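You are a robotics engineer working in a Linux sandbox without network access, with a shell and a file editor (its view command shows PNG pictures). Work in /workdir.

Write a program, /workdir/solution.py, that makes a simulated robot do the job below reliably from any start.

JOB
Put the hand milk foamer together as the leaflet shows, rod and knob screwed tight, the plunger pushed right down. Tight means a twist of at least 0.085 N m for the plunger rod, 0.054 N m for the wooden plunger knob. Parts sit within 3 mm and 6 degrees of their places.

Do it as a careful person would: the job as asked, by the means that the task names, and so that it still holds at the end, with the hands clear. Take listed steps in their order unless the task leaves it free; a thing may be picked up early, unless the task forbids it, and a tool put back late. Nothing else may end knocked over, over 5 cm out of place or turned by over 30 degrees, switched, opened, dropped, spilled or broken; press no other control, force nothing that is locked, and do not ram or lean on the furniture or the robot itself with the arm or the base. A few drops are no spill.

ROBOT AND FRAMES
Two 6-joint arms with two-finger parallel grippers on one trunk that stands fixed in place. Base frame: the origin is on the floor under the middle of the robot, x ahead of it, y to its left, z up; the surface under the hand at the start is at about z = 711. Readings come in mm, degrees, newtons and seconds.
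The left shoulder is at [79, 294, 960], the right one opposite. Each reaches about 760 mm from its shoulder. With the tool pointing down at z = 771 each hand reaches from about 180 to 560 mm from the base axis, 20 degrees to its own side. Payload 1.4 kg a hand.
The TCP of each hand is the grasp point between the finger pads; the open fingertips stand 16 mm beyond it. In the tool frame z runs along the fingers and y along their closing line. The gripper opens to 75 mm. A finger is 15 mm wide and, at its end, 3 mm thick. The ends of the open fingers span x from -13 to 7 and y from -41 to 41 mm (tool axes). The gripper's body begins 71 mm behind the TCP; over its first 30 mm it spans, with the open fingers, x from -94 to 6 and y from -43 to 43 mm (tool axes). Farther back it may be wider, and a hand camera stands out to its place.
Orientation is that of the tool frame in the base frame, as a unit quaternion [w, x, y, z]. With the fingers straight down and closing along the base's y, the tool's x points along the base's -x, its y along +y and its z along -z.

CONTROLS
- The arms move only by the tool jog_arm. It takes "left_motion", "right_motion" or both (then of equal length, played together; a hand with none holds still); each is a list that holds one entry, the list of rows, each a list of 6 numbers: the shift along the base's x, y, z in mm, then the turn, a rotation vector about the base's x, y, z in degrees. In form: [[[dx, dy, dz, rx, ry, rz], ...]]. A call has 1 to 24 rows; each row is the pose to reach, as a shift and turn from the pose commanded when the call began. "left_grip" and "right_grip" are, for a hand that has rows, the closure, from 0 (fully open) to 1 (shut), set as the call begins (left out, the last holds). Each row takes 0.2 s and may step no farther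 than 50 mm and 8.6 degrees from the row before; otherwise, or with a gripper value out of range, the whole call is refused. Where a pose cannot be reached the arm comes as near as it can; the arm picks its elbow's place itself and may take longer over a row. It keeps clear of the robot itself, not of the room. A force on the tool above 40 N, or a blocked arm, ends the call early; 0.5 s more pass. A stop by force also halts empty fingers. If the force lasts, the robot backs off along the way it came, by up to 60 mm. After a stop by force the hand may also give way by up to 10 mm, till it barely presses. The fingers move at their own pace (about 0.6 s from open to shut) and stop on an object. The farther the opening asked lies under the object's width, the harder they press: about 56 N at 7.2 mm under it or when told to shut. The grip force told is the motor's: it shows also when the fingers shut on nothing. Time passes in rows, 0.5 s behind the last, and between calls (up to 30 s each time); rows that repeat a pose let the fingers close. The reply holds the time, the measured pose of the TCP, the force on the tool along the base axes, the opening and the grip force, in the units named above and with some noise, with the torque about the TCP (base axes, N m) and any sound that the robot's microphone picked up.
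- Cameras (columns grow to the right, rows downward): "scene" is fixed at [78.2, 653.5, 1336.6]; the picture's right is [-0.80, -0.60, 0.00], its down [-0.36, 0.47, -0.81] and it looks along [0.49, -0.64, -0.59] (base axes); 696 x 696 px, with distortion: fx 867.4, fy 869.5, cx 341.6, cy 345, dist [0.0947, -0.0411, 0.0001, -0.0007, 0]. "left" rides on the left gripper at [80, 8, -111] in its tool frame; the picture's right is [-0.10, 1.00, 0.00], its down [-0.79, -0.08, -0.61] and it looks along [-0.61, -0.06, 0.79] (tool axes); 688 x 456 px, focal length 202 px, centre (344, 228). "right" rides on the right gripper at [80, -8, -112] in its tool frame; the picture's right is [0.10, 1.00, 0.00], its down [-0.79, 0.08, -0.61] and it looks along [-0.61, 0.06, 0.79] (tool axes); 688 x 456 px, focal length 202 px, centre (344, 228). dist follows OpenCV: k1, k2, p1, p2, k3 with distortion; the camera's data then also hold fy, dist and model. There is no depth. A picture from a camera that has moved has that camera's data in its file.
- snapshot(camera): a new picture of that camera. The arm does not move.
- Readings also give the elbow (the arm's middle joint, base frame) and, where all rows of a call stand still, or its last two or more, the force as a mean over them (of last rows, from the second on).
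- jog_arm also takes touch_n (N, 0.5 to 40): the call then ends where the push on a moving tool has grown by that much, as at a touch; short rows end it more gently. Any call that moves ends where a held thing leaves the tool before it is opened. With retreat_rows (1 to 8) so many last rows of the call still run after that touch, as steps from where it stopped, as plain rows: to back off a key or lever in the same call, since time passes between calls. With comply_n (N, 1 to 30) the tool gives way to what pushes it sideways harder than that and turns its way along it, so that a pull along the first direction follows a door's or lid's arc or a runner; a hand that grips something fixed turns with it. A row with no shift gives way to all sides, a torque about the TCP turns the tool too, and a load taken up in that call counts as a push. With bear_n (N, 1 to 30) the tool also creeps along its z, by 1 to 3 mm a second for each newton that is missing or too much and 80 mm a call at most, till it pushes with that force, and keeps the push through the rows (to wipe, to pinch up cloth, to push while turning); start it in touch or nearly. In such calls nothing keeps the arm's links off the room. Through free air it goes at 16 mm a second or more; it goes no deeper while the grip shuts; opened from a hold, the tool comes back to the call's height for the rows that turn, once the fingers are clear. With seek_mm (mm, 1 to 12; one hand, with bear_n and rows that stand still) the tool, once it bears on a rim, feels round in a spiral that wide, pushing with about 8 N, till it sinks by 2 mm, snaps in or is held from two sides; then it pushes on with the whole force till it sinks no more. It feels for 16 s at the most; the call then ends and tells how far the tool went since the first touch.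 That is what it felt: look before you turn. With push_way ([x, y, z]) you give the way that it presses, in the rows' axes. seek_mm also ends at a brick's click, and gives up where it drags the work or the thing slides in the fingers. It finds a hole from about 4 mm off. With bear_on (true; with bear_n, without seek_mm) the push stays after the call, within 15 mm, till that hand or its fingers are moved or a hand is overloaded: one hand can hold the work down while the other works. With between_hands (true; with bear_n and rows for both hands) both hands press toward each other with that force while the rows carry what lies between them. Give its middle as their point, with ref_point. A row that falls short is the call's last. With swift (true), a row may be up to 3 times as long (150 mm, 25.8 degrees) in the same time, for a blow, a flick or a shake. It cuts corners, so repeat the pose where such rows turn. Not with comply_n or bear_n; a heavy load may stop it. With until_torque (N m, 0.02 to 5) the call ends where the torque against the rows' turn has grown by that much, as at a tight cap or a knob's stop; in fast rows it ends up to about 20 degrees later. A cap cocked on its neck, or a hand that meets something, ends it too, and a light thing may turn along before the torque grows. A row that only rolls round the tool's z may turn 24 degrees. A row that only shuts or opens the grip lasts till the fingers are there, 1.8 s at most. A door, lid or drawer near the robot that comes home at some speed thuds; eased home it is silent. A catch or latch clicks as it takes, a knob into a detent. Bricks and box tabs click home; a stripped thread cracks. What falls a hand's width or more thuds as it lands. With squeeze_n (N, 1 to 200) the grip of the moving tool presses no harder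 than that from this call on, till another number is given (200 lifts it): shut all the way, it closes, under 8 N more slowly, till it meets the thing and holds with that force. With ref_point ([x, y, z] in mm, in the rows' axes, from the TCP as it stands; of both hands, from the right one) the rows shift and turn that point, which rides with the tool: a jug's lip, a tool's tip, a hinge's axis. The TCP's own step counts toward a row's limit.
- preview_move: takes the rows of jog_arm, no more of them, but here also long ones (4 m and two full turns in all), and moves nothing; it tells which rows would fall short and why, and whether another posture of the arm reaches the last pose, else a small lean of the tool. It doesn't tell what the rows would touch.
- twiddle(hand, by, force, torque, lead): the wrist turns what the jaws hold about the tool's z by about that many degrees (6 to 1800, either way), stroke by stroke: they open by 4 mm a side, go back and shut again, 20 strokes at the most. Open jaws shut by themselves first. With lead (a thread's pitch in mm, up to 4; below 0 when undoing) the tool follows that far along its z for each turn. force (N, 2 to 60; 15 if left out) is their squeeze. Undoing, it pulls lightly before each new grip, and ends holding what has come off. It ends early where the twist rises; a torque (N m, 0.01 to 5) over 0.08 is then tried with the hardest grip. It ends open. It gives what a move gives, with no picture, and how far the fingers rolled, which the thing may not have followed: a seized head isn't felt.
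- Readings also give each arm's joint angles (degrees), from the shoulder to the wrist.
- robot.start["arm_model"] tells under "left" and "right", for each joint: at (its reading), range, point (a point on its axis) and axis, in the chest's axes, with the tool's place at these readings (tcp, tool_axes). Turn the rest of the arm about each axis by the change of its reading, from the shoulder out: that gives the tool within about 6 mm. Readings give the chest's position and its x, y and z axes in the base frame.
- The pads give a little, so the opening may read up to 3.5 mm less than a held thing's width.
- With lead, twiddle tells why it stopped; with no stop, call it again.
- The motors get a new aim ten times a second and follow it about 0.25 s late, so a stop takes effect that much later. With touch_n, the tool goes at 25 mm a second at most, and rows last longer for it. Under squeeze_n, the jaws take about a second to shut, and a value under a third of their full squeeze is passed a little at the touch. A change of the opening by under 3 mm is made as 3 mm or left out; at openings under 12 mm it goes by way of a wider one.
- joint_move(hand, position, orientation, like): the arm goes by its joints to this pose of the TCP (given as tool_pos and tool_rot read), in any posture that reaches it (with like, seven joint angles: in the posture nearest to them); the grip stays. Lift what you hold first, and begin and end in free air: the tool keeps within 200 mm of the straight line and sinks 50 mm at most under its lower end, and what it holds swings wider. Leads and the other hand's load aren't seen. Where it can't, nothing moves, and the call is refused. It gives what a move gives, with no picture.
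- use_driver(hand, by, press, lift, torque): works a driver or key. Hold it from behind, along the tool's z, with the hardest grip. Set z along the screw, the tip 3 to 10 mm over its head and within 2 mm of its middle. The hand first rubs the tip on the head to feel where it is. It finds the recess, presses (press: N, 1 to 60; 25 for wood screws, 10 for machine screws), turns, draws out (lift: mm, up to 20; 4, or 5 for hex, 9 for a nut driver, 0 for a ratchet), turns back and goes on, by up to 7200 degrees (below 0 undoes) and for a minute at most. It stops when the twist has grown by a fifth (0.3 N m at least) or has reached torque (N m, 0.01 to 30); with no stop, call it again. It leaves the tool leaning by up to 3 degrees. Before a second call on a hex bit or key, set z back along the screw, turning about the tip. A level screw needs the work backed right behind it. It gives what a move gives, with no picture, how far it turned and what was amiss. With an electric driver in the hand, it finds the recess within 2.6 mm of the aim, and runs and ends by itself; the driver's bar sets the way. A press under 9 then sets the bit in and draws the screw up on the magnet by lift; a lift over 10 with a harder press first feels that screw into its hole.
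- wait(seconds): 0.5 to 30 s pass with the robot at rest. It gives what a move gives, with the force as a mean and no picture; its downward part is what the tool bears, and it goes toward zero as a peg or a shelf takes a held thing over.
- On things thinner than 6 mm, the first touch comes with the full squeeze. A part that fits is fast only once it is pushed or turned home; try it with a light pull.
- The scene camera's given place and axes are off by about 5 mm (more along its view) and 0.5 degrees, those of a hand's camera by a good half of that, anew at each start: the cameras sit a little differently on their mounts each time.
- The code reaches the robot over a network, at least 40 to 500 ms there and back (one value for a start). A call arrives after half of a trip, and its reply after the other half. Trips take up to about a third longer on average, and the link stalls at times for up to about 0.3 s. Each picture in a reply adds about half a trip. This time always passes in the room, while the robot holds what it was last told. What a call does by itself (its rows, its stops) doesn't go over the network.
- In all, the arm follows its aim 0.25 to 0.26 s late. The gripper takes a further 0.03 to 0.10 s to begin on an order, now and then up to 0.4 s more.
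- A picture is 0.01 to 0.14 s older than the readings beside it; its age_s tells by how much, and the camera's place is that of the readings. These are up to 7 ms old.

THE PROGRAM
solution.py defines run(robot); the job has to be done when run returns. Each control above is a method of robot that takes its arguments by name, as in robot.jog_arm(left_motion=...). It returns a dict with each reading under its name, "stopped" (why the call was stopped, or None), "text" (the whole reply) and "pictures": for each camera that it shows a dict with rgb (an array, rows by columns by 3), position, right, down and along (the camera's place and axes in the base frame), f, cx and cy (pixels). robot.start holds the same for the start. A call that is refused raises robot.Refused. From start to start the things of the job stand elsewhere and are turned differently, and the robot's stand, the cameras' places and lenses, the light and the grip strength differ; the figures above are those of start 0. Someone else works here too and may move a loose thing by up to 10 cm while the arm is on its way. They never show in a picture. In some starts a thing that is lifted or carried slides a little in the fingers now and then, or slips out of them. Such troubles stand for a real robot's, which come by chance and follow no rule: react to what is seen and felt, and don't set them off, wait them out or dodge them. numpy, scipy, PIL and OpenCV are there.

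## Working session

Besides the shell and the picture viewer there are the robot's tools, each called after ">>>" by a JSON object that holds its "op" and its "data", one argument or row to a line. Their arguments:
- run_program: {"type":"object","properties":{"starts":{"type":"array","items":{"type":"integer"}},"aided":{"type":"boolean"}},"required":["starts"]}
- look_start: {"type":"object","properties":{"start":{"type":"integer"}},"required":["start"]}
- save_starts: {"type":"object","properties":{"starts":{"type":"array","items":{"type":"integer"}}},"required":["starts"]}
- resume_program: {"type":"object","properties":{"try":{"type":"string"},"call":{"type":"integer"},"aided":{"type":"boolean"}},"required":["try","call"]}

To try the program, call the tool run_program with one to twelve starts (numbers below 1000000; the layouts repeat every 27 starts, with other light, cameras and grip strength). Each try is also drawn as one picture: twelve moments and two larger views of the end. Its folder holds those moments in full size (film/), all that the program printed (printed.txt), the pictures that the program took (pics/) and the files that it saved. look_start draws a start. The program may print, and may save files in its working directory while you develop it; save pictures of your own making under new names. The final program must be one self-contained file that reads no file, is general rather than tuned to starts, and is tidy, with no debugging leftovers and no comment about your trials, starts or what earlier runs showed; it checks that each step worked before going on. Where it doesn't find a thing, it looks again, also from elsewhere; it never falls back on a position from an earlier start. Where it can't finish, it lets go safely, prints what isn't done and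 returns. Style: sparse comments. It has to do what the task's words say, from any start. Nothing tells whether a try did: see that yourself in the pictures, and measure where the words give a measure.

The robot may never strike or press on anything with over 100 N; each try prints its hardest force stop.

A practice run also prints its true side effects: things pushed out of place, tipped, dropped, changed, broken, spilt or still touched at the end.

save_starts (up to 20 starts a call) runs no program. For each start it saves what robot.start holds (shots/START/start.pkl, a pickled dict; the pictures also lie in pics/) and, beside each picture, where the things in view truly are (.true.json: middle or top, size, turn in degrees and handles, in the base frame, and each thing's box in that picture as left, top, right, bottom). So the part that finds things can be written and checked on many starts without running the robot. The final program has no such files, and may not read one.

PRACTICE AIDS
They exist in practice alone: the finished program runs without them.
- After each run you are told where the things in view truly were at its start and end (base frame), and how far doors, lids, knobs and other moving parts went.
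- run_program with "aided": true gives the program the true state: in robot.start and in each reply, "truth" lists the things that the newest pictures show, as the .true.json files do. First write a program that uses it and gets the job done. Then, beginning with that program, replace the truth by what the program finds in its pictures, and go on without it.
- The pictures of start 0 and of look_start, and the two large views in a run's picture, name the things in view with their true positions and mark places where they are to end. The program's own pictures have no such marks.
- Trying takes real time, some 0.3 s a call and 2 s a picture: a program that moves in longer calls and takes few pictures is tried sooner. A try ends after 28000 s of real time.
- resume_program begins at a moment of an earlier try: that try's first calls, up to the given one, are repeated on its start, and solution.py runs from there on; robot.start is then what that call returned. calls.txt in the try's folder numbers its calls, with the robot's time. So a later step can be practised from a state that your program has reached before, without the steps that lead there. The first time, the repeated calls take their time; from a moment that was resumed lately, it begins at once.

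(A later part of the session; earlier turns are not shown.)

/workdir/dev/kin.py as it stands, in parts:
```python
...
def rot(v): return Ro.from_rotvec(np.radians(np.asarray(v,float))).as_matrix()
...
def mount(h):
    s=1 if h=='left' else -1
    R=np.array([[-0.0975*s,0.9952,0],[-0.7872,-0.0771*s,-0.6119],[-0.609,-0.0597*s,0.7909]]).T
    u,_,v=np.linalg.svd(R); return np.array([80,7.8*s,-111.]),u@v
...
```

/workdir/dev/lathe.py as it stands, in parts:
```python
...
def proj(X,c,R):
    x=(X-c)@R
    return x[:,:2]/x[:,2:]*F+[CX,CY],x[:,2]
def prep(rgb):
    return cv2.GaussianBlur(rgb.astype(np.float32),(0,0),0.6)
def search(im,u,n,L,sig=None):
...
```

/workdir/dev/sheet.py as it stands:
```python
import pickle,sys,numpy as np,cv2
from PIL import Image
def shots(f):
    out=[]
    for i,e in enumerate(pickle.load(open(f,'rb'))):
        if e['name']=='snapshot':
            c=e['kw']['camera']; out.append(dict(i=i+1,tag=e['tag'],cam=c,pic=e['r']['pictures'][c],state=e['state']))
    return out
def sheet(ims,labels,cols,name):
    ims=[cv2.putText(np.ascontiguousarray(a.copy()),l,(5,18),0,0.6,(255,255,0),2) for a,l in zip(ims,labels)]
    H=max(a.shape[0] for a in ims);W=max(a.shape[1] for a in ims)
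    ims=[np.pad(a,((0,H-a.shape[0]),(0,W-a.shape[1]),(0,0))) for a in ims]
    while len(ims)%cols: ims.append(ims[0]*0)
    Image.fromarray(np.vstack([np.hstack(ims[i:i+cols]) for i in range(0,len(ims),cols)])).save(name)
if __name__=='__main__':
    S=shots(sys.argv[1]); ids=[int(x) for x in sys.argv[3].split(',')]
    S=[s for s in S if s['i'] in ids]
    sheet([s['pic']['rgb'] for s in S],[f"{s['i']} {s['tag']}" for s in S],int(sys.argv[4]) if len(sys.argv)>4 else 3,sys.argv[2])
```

View /workdir/view/a.png

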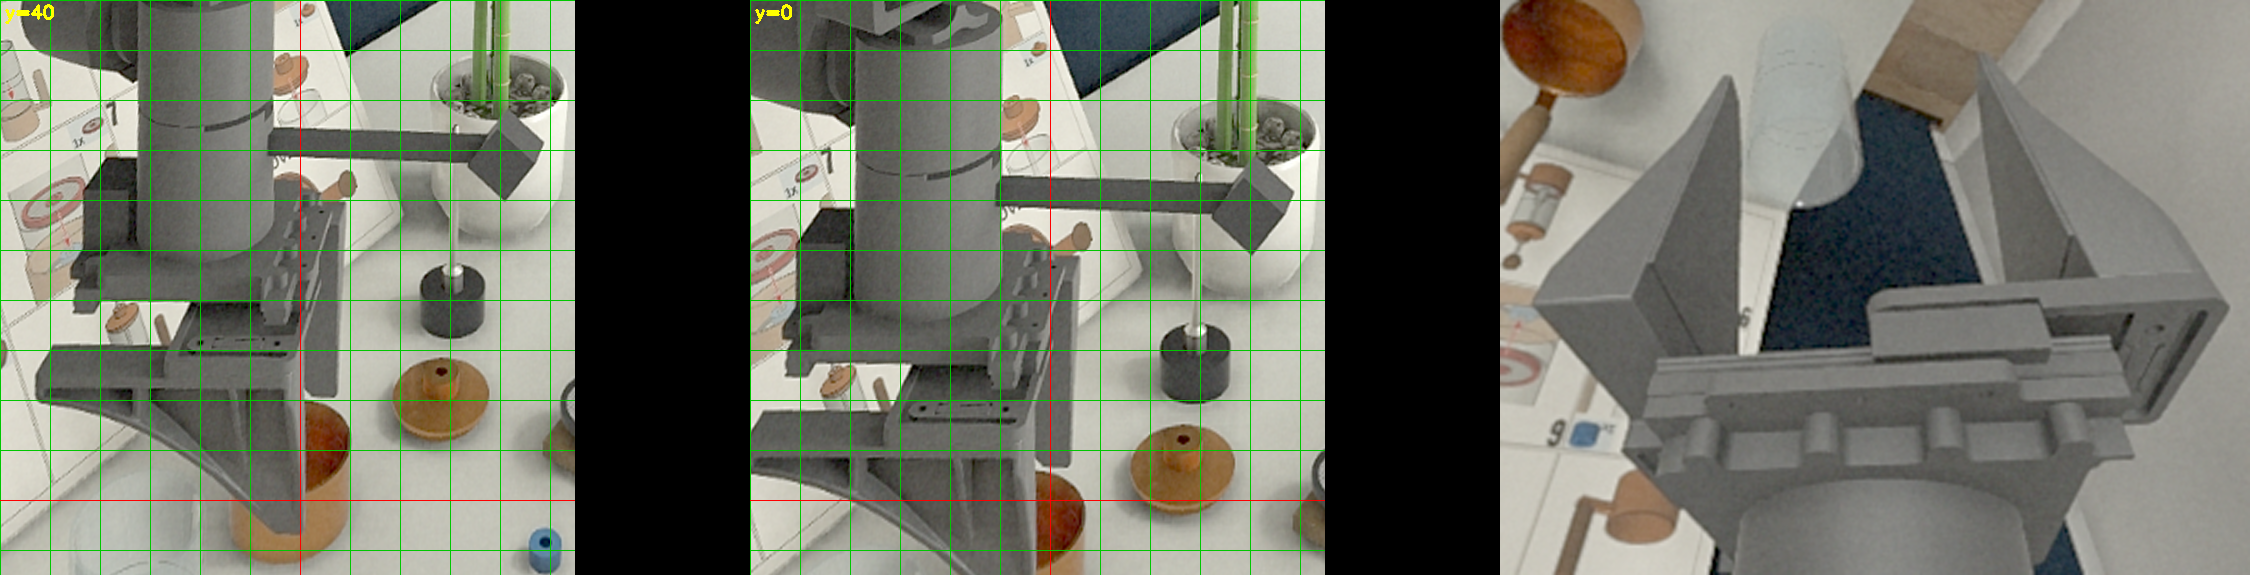

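View /workdir/view/b.png

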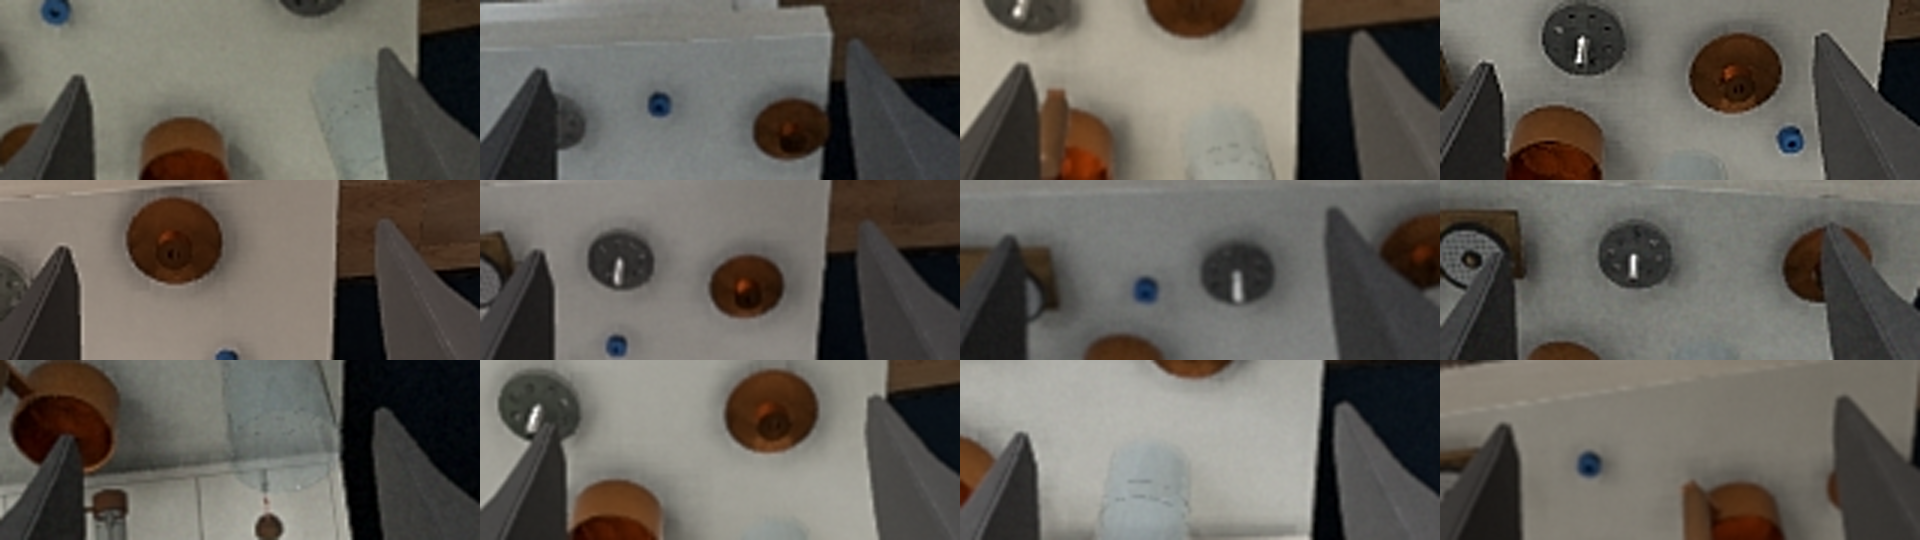

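```bash
cd /workdir; cat > dev/fing.py <<'E'
import sys; sys.path.insert(0,'dev')
from sheet import *
from lathe import *
np.set_printoptions(precision=2,suppress=True,linewidth=170)
ZI=np.array([15,10,0,-15,-30,-45.]); XI=np.array([-3,-9,-17,-28,-45,-80.])
ZO=np.array([14,5,-10,-25,-40,-50.]); YO=np.array([2.5,4,8,14,19,21.])
def pts(x,w=75):
    X=[];T=[]
    for k in(1,-1):
        for V in(np.c_[x[:6],0*ZI+k*w/2,ZI],np.c_[0*ZO+5,k*(w/2+x[6:12]),ZO]):
            for a,b in zip(V,V[1:]):
                t=(np.arange(6)+.5)/6; X.append(a+t[:,None]*(b-a)); T.append(np.tile(b-a,(6,1)))
    return np.vstack(X),np.vstack(T)
D=[]
for s in range(40):
    st=pickle.load(open(f'shots/{s}/start.pkl','rb'))
    for h in('left','right'): D.append(dict(h=h,rgb=st['pictures'][h]['rgb'],im=prep(st['pictures'][h]['rgb']),d=np.zeros(6)))
x=np.r_[XI,YO]
def view(d,x):
    t,M=mount(d['h']); c=t+d['d'][:3]; R=rot(d['d'][3:])@M; X,T=pts(x); u,z=proj(X,c,R); tt=proj(X+.001*T,c,R)[0]-u; tt/=np.linalg.norm(tt,axis=1)[:,None]
    return X,u,np.c_[-tt[:,1],tt[:,0]],c,R
for it,L in enumerate((8,8,6,5,4,3,3,2,2,2,1.5)):
    n=12+6*len(D); H=np.zeros((n,n));gq=np.zeros(n);rr=[]
    for j,d in enumerate(D):
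        X,u,N,c,R=view(d,x); off,g=search(d['im'],u,N,L)
        xx=(X-c)@R; dn=np.c_[N*F/xx[:,2:],-F*(N*xx[:,:2]).sum(1)/xx[:,2]**2]@R.T
        J=np.c_[np.stack([((pts(x+e*.01)[0]-X)*dn).sum(1)/.01 for e in np.eye(12)],1),-dn,-np.cross(X-c,dn)*np.pi/180]
        w=(g>5)*np.minimum(g/25,1)/(1+(off/(L*.3))**2)**2/.5**2; I=np.r_[np.arange(12),12+6*j+np.arange(6)]
        H[np.ix_(I,I)]+=J.T@(w[:,None]*J); gq[I]+=J.T@(w*off); rr.append(np.median(np.abs(off)))
        I=I[12:]; w=1/np.array([2,2,2,.2,.2,.2])**2; H[I,I]+=w; gq[I]-=w*d['d']
    H[np.arange(12),np.arange(12)]+=.1
    dd=np.linalg.solve(H,gq); x+=dd[:12]
    for j,d in enumerate(D): d['d']+=dd[12+6*j:][:6]
print(x,np.sort(rr)[[0,40,70,76,79]]); A=np.array([d['d'] for d in D]); print(A.mean(0),A.std(0),np.abs(A).max(0)); print(A[:4])
ims=[]
for j in(0,1,4,13,int(np.argmax(rr)),int(np.argsort(rr)[-2])):
    d=D[j]; im=cv2.resize((255*(d['rgb'][190:320,205:505]/255.)**.6).astype(np.uint8),None,fx=3,fy=3,interpolation=cv2.INTER_CUBIC)
    for a in (view(d,x)[1]-[205,190])*3+1: cv2.circle(im,tuple(np.int32(a*16)),20,(0,255,0),-1,cv2.LINE_AA,4)
    ims.append(im)
sheet(ims,['']*6,2,'view/a.png')
E
python3 dev/fing.py
```

```text
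[ -7.38 -12.09 -20.44 -29.85 -39.61 -50.41   2.9    4.54   7.18  13.33  19.66  23.69] [0.07 0.11 0.21 0.31 0.37]
[-0.86 -0.11  0.48 -0.08 -0.    0.03] [2.37 1.61 2.92 0.12 0.11 0.08] [5.98 3.58 6.84 0.33 0.28 0.23]
[[ 4.71 -1.68 -4.09 -0.06  0.04  0.14]
 [-0.82  0.35 -3.89  0.03 -0.   -0.08]
 [ 0.99  1.03 -2.65 -0.33  0.1   0.14]
 [-3.38 -0.45  2.55 -0.1   0.    0.04]]
```

View /workdir/view/a.png

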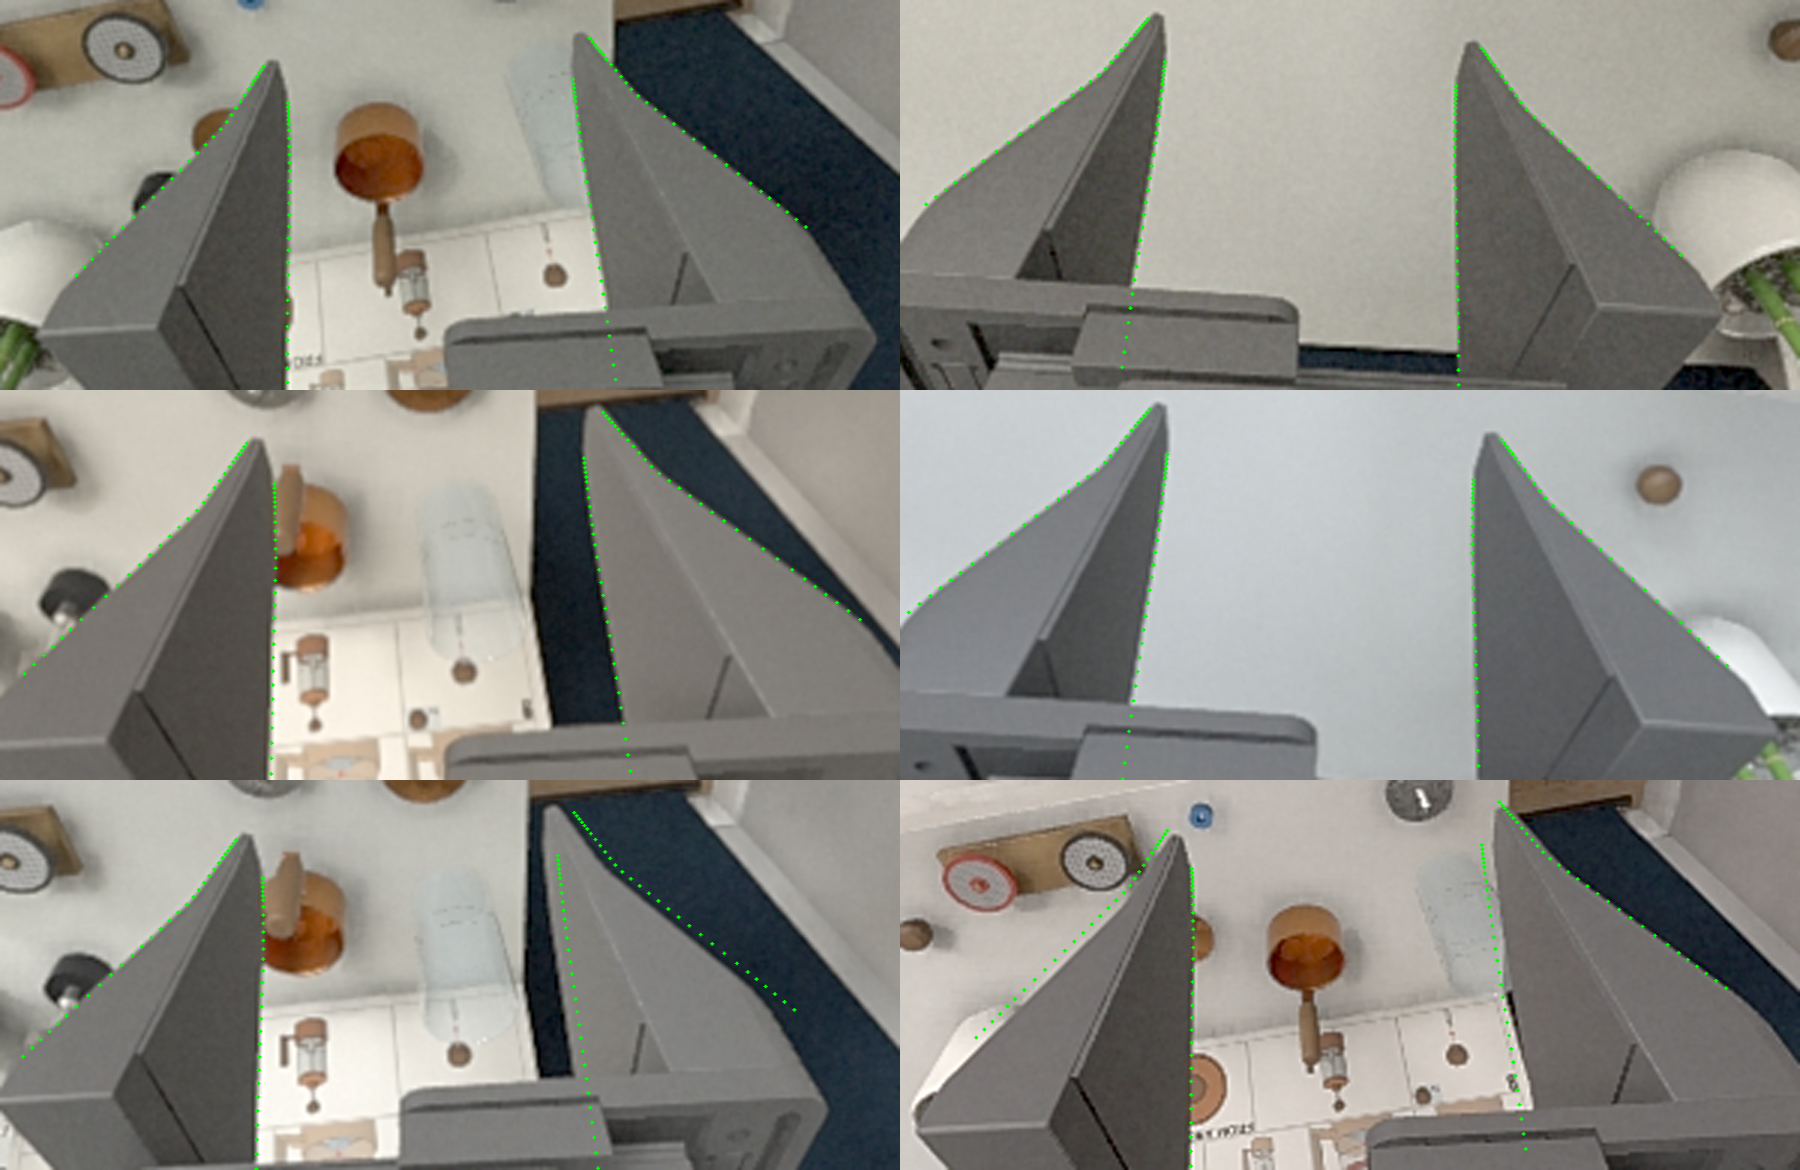

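```bash
cd /workdir; cat > dev/bk0.py <<'E'
import sys; sys.path.insert(0,'dev')
from sheet import *
from lathe import *
S,P,OBJ=pickle.load(open('dev/ba0.pkl','rb')); D={s['i']:s for s in S}
def side(s,o,half,z0,z1,k=3.):
    # picture rectified onto the upright plane through o that faces the camera
    d=o[:2]-s['c'][:2]; d/=np.linalg.norm(d); e=np.array([d[1],-d[0],0])
    a,z=np.meshgrid(np.arange(-half,half,1/k),np.arange(z1,z0,-1/k))
    X=o+a[...,None]*e+z[...,None]*[0,0,1]; u=proj(X.reshape(-1,3),s['c'],s['R'])[0].reshape(*a.shape,2).astype(np.float32)
    return cv2.remap(s['pic']['rgb'],u[...,0],u[...,1],cv2.INTER_CUBIC)
ims=[];ims2=[];L=[]
o=np.array([520,300,711.])
for i in(12,14,16,18,20,22):
    a=side(D[i],o,50,-45,150); f=cv2.GaussianBlur(a.astype(np.float32),(0,0),1.5)
    b=np.clip(128+(np.log(f[...,2]+5)-np.log(f[...,0]+5))*600,0,255).astype(np.uint8)
    for z in range(0,150,10): cv2.line(a,(0,int((150-z)*3)),(10 if z%50 else 25,int((150-z)*3)),(255,0,0))
    ims.append(a);ims2.append(np.dstack([b]*3));L.append(str(i))
sheet(ims+ims2,L+L,6,'view/a.png')
# radii and heights of the two marks
def ridge(r,z,c):
    t=np.linspace(0,6.283,120);tot=0
    for i in(12,14,16,20,22):
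        s=D[i]; g=s.setdefault('rg',cv2.morphologyEx(s['pic']['rgb'][...,1],cv2.MORPH_BLACKHAT,np.ones((3,3))).astype(np.float32))
        u=proj(np.c_[c[0]+r*np.cos(t),c[1]+r*np.sin(t),711+z+0*t],s['c'],s['R'])[0].astype(np.float32)
        tot+=np.minimum(cv2.remap(g,u[None,:,0],u[None,:,1],cv2.INTER_LINEAR),25).mean()
    return tot
best=max((max(ridge(30,z,(x,y)) for z in np.arange(35,70,1.)),x,y) for x in np.arange(518,522.1,.5) for y in np.arange(298,302.1,.5)); print(best)
print([(float(z),round(float(ridge(30,z,best[1:])),1)) for z in np.arange(35,70,.5) if ridge(30,z,best[1:])>best[0]*.55])
E
python3 dev/bk0.py
```

```text
(np.float32(69.36525), np.float64(520.0), np.float64(301.5))
[(49.5, 44.4), (50.0, 61.1), (50.5, 58.5), (65.0, 69.4), (65.5, 71.4), (66.0, 45.3)]
```

View /workdir/view/a.png

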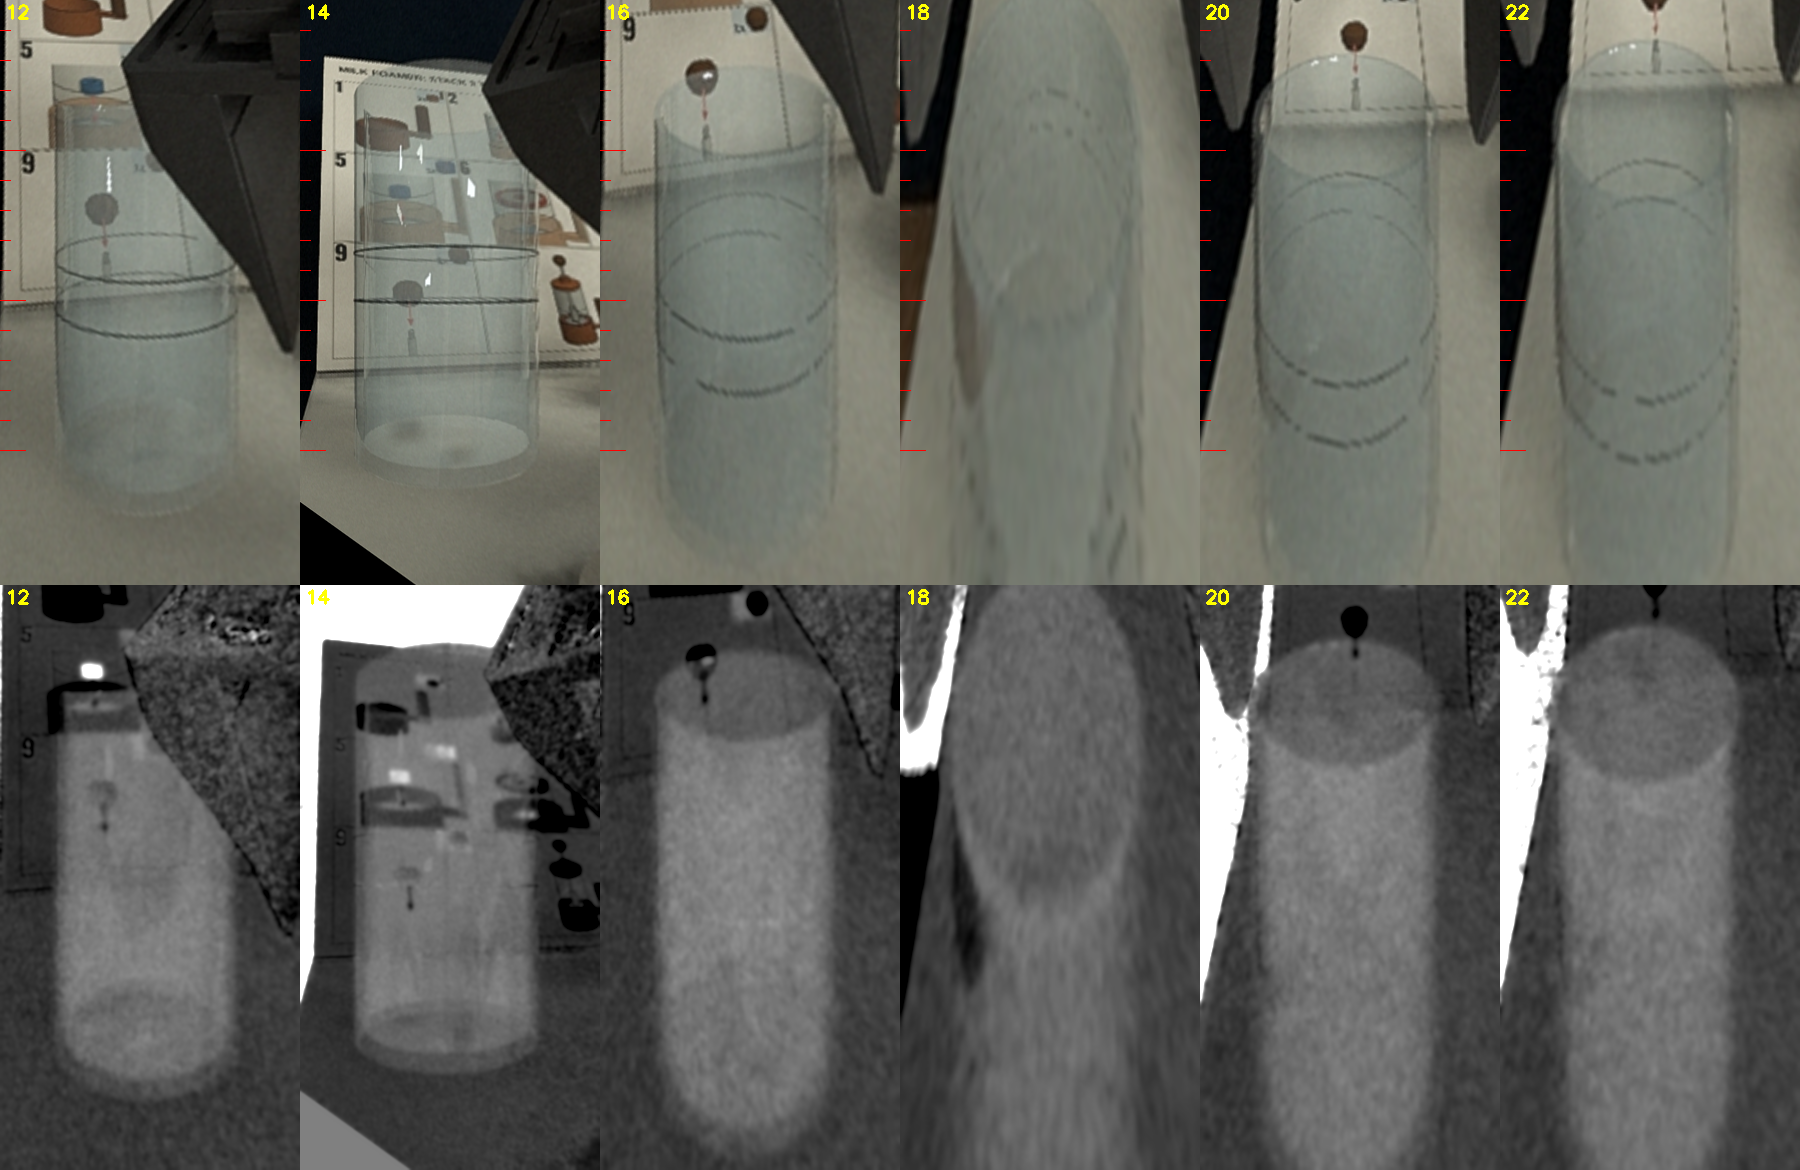

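```bash
cd /workdir; ls; ls dev runs; wc -l dev/*.py
```

```text
dev
pics
runs
shots
solution.py
start0
view
dev:
__pycache__
an0.py
an1.py
ba0.pkl
ba0.py
bk0.py
crop.py
ex.py
fing.py
gr0.pkl
gr0.py
gr1.py
gr2.py
kin.py
kin0.py
lathe.py
loc0.pkl
loc0.py
manh.py
mont.py
ov0.py
sheet.py
tr.py

runs:
002_start1
004_start0
005_start0
006_start0
007_start0
   21 dev/an0.py
   31 dev/an1.py
   74 dev/ba0.py
   28 dev/bk0.py
   14 dev/crop.py
   22 dev/ex.py
   40 dev/fing.py
   19 dev/gr0.py
   31 dev/gr1.py
   24 dev/gr2.py
   52 dev/kin.py
   19 dev/kin0.py
   74 dev/lathe.py
   34 dev/loc0.py
   47 dev/manh.py
   16 dev/mont.py
   25 dev/ov0.py
   18 dev/sheet.py
   11 dev/tr.py
  600 total
```

```bash
cd /workdir; cat dev/kin.py dev/ex.py dev/manh.py dev/lathe.py
```

```text
import numpy as np
from scipy.spatial.transform import Rotation as Ro
def rot(v): return Ro.from_rotvec(np.radians(np.asarray(v,float))).as_matrix()
def rvec(R): return np.degrees(Ro.from_matrix(R).as_rotvec())
def qmat(q): return Ro.from_quat([q[1],q[2],q[3],q[0]]).as_matrix()
DOWN=np.diag([-1.,1,-1])
def ori(yaw,pitch=0,roll=0):
    return rot([0,0,yaw])@rot([0,-pitch,0])@rot([roll,0,0])@DOWN
def ik(hand,p,R):
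    s=1 if hand=='left' else -1
    W=np.asarray(p,float)-166.3*R[:,2]-44*R[:,0]-[60,300*s,960]
    az=np.arctan2(W[1],W[0]); r=np.hypot(W[0],W[1])-20
    Q=rot([0,0,-np.degrees(az)])@R
    z=Q[:,2]
    pit=np.arctan2(-z[2],z[0])
    if pit<-np.pi/2: pit+=2*np.pi
    q5=np.arcsin(np.clip(z[1],-1,1))
    M=(rot([0,np.degrees(pit),0])@rot([0,0,np.degrees(q5)])).T@Q
    q6=np.arctan2(M[2,1],M[1,1])
    a,b=r-74*np.cos(pit),W[2]+74*np.sin(pit)
    L1,L2=264.,np.hypot(245,60); d=np.hypot(a,b)
    c=(L1*L1+L2*L2-d*d)/(2*L1*L2)
    if abs(c)>1: return None
    q2=np.pi/2-np.arctan2(b,a)-np.arccos((L1*L1+d*d-L2*L2)/(2*L1*d))
    q3=np.pi-np.arccos(c)+np.arctan2(60,245)
    q4=pit-q2-(q3-np.pi/2)
    return np.degrees([-s*az,q2,q3,q4,np.pi/2+s*q5,-s*q6])
LO=np.array([-148,-88,2,-88,2,-118]);HI=np.array([173,118,175,88,178,118])
def ok(q,m=3): return q is not None and (q>LO+m).all() and (q<HI-m).all()
def fk(hand,q,frames=False):
    s=1 if hand=='left' else -1
    ax=np.array([[0,0,-s],[0,1,0],[0,1,0],[0,1,0],[0,0,s],[-s,0,0]],float)
    off=np.array([[20,0,0],[0,0,264],[245,0,60],[74,0,0],[0,0,0],[166.3,0,-44]],float)
    p=np.array([60,300*s,960.]);R=np.eye(3);P=[];A=[]
    for a,o,x in zip(ax,off,np.asarray(q)-[0,0,90,0,90,0]):
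        P.append(p);A.append(R@a);R=R@rot(a*x);p=p+R@o
    R=R@np.array([[0,0,1],[0,1,0],[-1,0,0.]])
    return (p,R,np.array(P),np.array(A)) if frames else (p,R)
def mount(h):
    s=1 if h=='left' else -1
    R=np.array([[-0.0975*s,0.9952,0],[-0.7872,-0.0771*s,-0.6119],[-0.609,-0.0597*s,0.7909]]).T
    u,_,v=np.linalg.svd(R); return np.array([80,7.8*s,-111.]),u@v
def gtorque(hand,q):
    p,R,P,A=fk(hand,q,True)
    com=[(P[1]+P[2])/2,(P[2]+P[3])/2,(P[3]+P[4])/2,P[4]+30*R[:,2],P[4]+90*R[:,2]]; m=[1.2,.9,.4,.35,.6]
    return np.array([sum(mm*9.81e-3*np.cross(c-P[j],[0,0,-1])@A[j] for c,mm in zip(com[max(j-1,0):],m[max(j-1,0):])) for j in range(6)])
if __name__=='__main__':
    import pickle
    for s in (0,1,5):
        d=pickle.load(open(f'shots/{s}/start.pkl','rb'))
        for h in('left','right'):
            print(ik(h,d[h+'_tool_pos'],qmat(d[h+'_tool_rot'])).round(1),d[h+'_joint angles'])
import numpy as np,pickle,time
from kin import *
class Rb:
    def __init__(s,robot):
        s.r=robot; s.last=robot.start; s.log=[]; s.n=0
        s.cmd={h:s.pose(h) for h in('left','right')}
    def pose(s,h): return np.array(s.last[h+'_tool_pos']),qmat(s.last[h+'_tool_rot'])
    def call(s,name,tag='',**kw):
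        t=time.time(); r=getattr(s.r,name)(**kw)
        s.last={**s.last,**r}
        s.log.append(dict(name=name,tag=tag,kw=kw,r=r,dt=time.time()-t,cmd={h:(a.copy(),b.copy()) for h,(a,b) in s.cmd.items()},state={k:v for k,v in s.last.items() if k not in('pictures','arm_model')}))
        return r
    def go(s,h,p,R=None,step=30,hold=0,tag='',**kw):
        p0,R0=s.cmd[h]; R=R0 if R is None else R
        d=np.asarray(p,float)-p0; w=rvec(R@R0.T)
        n=int(max(1,np.ceil(np.linalg.norm(d)/step),np.ceil(np.linalg.norm(w)/8)))
        rows=[list(np.r_[d,w]*min(i+1,n)/n) for i in range(n+hold)]
        s.cmd[h]=(np.asarray(p,float),R)
        if 'grip' in kw: kw[h+'_grip']=kw.pop('grip')
        return s.call('jog_arm',tag,**{h+'_motion':[[[float(x) for x in r] for r in rows]]},**kw)
    def snap(s,c,tag=''): return s.call('snapshot',tag,camera=c)
    def save(s,f): pickle.dump(s.log,open(f,'wb'))
import sys; sys.path.insert(0,'dev')
from sheet import *
from kin import *
import time
LSD=cv2.createLineSegmentDetector(cv2.LSD_REFINE_STD,0.8)
def segs(p):
    g=(255*(cv2.cvtColor(p['rgb'],cv2.COLOR_RGB2GRAY)/255.)**0.75).astype(np.uint8)
    L=LSD.detect(g)[0].reshape(-1,4)
    n=np.hypot(L[:,0]-L[:,2],L[:,1]-L[:,3]); m=(L[:,:2]+L[:,2:])/2
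    grip=(m[:,1]>195)&(np.abs(m[:,0]-344)<np.interp(m[:,1],[195,295,380,456],[70,165,110,90]))
    k=(n>22)&~grip
    return L[k],n[k]
def manh(p,R0,L,n):
    a=np.c_[(L[:,:2]-[p['cx']-.5,p['cy']-.5])/p['f'],np.ones(len(L))]; b=np.c_[(L[:,2:]-[p['cx']-.5,p['cy']-.5])/p['f'],np.ones(len(L))]
    mid=(a+b)/2; h=(b-a)/2*p['f']
    def res(R):  # R: cam->world ; rows are world axes in cam
        v=R[...,None,:,:]  # (..,1,3,3)
        d=v[...,:2]-mid[:,None,:2]*v[...,2:]
        d=d/np.linalg.norm(d,axis=-1,keepdims=True)
        return h[:,None,0]*d[...,1]-h[:,None,1]*d[...,0]
    g=np.arange(-9,9.1,1.5); W=np.stack(np.meshgrid(g,g,g),-1).reshape(-1,3)
    Rs=rot(W)@R0
    r=np.abs(res(Rs)).min(-1)/(n/2)
    sc=(np.exp(-0.5*(r/np.radians(1.0))**2)*n).sum(1)
    R=Rs[sc.argmax()]
    for s in (1.5,1,.7,.5,.3,.2,.2):
        r=res(R); k=np.abs(r).argmin(1); I=np.arange(len(k)); r0=r[I,k]
        J=np.stack([(res(rot(e*0.01)@R)[I,k]-r0)/0.01 for e in np.eye(3)],1)
        sig=np.hypot(0.1+0.5/np.sqrt(n),np.radians(s)*n/2*0.5)
        w=1/sig**2/(1+(r0/sig/2)**2)**2
        H=J.T@(w[:,None]*J)+np.eye(3)/25
        R=rot(-np.linalg.solve(H,J.T@(w*r0)))@R
    return R,np.sqrt(np.diag(np.linalg.inv(H))),k,np.abs(r0)<2*sig
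if __name__=='__main__':
  ims=[];lab=[]
  for s in shots('runs/005_start0/log.pkl'):
    if s['cam']=='scene': continue
    p=s['pic']; R0=np.array([p['right'],p['down'],p['along']]).T
    t=time.time();L,n=segs(p); R,sd,k,inl=manh(p,R0,L,n)
    q=np.delete(s['state'][s['cam']+'_joint angles'],2)
    e=rvec(R@R0.T); az=-q[0] if s['cam']=='left' else q[0]
    print(s['i'],s['cam'][0],q.round(0),(rot([0,0,-az])@e).round(2),sd.round(2),len(L),inl.sum(),round(time.time()-t,2))
    if s['i'] in(2,24,34,44,58,66):
        im=p['rgb'].copy()
        for l,kk,ii in zip(L,k,inl): cv2.line(im,tuple(np.int32(l[:2])),tuple(np.int32(l[2:])),[(255,0,0),(0,255,0),(0,128,255)][kk] if ii else (255,255,255),1)
        ims.append(im);lab.append(str(s['i']))
  sheet(ims,lab,3,'view/a.png')
import numpy as np,cv2
from kin import *
# profile: counter-clockwise in (r,z), starting on the underside; third entry: 1 if the circle shows as an edge when both faces are seen
def profiles(P):
    g=lambda k:P[k]
    return {
 'plate':[(0,0,0),(26,0,0),(26,g('ph'),0),(g('sr'),g('ph'),0),(g('sr'),37,0),(0,37,0)],
 'disc':[(g('dh'),0,0),(g('dr'),0,0),(g('dr'),5,0),(g('di'),5,1),(g('di')-.01,5-g('dd'),1),(g('dhub')+.01,5-g('dd'),1),(g('dhub'),5,1),(g('dh'),5,0)],
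 'spacer':[(g('sh'),0,0),(g('spr'),0,0),(g('spr'),10,0),(g('sh'),10,1)],
 'lid':[(g('lh'),0,0),(g('lp'),0,0),(g('lp'),g('lz1'),0),(g('lr'),g('lz1'),0),(g('lr'),g('lz2'),0),(g('lb'),g('lz3'),0),(g('lb'),26,0),(g('lh'),26,1)],
 'knob':[(0,0,0),(g('k0'),0,0),(g('kr'),g('kz1'),0),(g('kr'),g('kz2'),0),(g('k3'),g('kz3'),0),(0,g('kz4'),0)],
 'holder':[(0,0,0),(g('hr'),0,0),(g('hr'),g('hh'),0),(g('hi'),g('hh'),1),(g('hi'),3,0),(0,3,0)],
 'stand':[(0,0,0),(g('str'),0,0),(g('str'),22,0),(8,22,0),(8,6,0),(0,6,0)],
 'rod':[(0,0,0),(g('rs'),0,0),(g('rs'),g('rz1'),0),(g('rr'),g('rz2'),0),(g('rr'),g('rz3'),0),(g('rt'),g('rz3')+.01,0),(g('rt'),133,0),(0,133,0)],
 'beaker':[(0,0,0),(g('br'),0,0),(g('br'),115,0),(0,115,0)],
 }
P0=dict(ph=11,sr=3,dh=3.7,dr=26,di=22,dd=1,dhub=7,sh=3.7,spr=9,lh=3.7,lp=27,lz1=7,lr=30.5,lz2=10,lb=11,lz3=15,k0=8,kr=13.5,kz1=9,kz2=16,k3=9,kz3=22.5,kz4=25,hr=34,hh=40,hi=32,str=23,rs=7,rz1=26,rz2=30,rr=3.5,rz3=123,rt=2.5,br=30,b1=45,b2=60)
def hidden(prof,X,c):
    """X (n,3) and the eye c in the part's frame."""
    d=c-X; a=np.array(prof,float)[:,:2]; b=np.roll(a,-1,0); k=(a[:,0]>0)|(b[:,0]>0); a,b=a[k],b[k]
    L=np.linalg.norm(d,axis=1)[:,None]
    A=(d[:,:2]**2).sum(1)[:,None];B=(d[:,:2]*X[:,:2]).sum(1)[:,None];C=(X[:,:2]**2).sum(1)[:,None]
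    dz=b[:,1]-a[:,1]; flat=np.abs(dz)<1e-6
    with np.errstate(all='ignore'):
        t=(a[:,1]-X[:,2:])/d[:,2:]; r=np.sqrt(A*t*t+2*B*t+C)
        hit=flat&(t*L>.6)&(t<1)&((r-a[:,0])*(r-b[:,0])<0)
        m=(b[:,0]-a[:,0])/np.where(flat,1,dz); r0=a[:,0]+m*(X[:,2:]-a[:,1]); r1=m*d[:,2:]
        qa,qb,qc=A-r1*r1,B-r0*r1,C-r0*r0; s=np.sqrt(qb*qb-qa*qc)
        for t in((-qb+s)/qa,(-qb-s)/qa):
            z=X[:,2:]+t*d[:,2:]
            hit|=~flat&(t*L>.6)&(t<1)&((z-a[:,1])*(z-b[:,1])<0)
    return hit.any(1)
def outline(prof,c,step):
    """edge samples: (vertex index, fraction along the next segment, azimuth), tangent"""
    a=np.array(prof,float); v=a[:,:2]; e=np.roll(v,-1,0)-v; l=np.linalg.norm(e,axis=1); n=np.c_[e[:,1],-e[:,0]]/l[:,None]
    cr,az=np.hypot(c[0],c[1]),np.arctan2(c[1],c[0]); out=[]
    for i,(r,z,show) in enumerate(a):
        if r>0:
            f=np.arange(0,2*np.pi,2*np.pi/max(10,int(2*np.pi*r/step)))
            F=[n[j,0]*(cr*np.cos(f-az)-r)+n[j,1]*(c[2]-z)>0 for j in(i-1,i)]
            convex=e[i-1,0]*e[i,1]-e[i-1,1]*e[i,0]>0
            k=((F[0]!=F[1])&convex)|(F[0]&F[1]&(show>0)); f=f[k]
            out.append(np.c_[0*f+i,0*f,f,-np.sin(f),np.cos(f),0*f,(F[0]&F[1])[k]])
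        if abs(n[i,0])>1e-3 and max(r,r+e[i,0])>0 and n[i,0]>0:
            x=(r*n[i,0]-n[i,1]*(c[2]-z))/(n[i,0]*cr)
            m=int(l[i]/step)
            if abs(x)<1 and m>0:
                t=(np.arange(m)+.5)/m
                for f in(az+np.arccos(x),az-np.arccos(x)):
                    out.append(np.c_[0*t+i,t,0*t+f,np.tile([e[i,0]*np.cos(f),e[i,0]*np.sin(f),e[i,1]]/l[i],(m,1)),0*t])
    o=np.vstack(out); X=points(prof,o)
    k=~hidden(prof,X,c)
    return o[k]
def points(prof,o):
    v=np.array(prof,float)[:,:2]; i=o[:,0].astype(int); p=v[i]+o[:,1:2]*(v[(i+1)%len(v)]-v[i])
    return np.c_[p[:,0]*np.cos(o[:,2]),p[:,0]*np.sin(o[:,2]),p[:,1]]
F=202.4;CX,CY=343.5,227.5
def proj(X,c,R):
    x=(X-c)@R
    return x[:,:2]/x[:,2:]*F+[CX,CY],x[:,2]
def prep(rgb):
    return cv2.GaussianBlur(rgb.astype(np.float32),(0,0),0.6)
def search(im,u,n,L,sig=None):
    s=np.arange(-L-1,L+1.01,.5,dtype=np.float32); t=np.c_[-n[:,1],n[:,0]]
    pr=0
    for k in(-1,0,1):
        m=((u+k*t)[:,None]+s[None,:,None]*n[:,None]).astype(np.float32)
        pr=pr+cv2.remap(im,m[...,0],m[...,1],cv2.INTER_CUBIC,borderMode=cv2.BORDER_REPLICATE)/3
    g=np.linalg.norm(pr[:,2:]-pr[:,:-2],axis=2); s=s[1:-1]
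    pk=(g[:,1:-1]>=g[:,:-2])&(g[:,1:-1]>g[:,2:])
    sc=np.where(pk,g[:,1:-1]**.7*np.exp(-.5*(s[1:-1]/(sig or L*.6))**2),0)
    j=sc.argmax(1)+1; I=np.arange(len(u)); a,b,c=g[I,j-1],g[I,j],g[I,j+1]
    off=s[j]+.25*(a-c)/np.minimum(a-2*b+c,-1e-6)
    return off,np.where(sc.max(1)>0,b,0)
```

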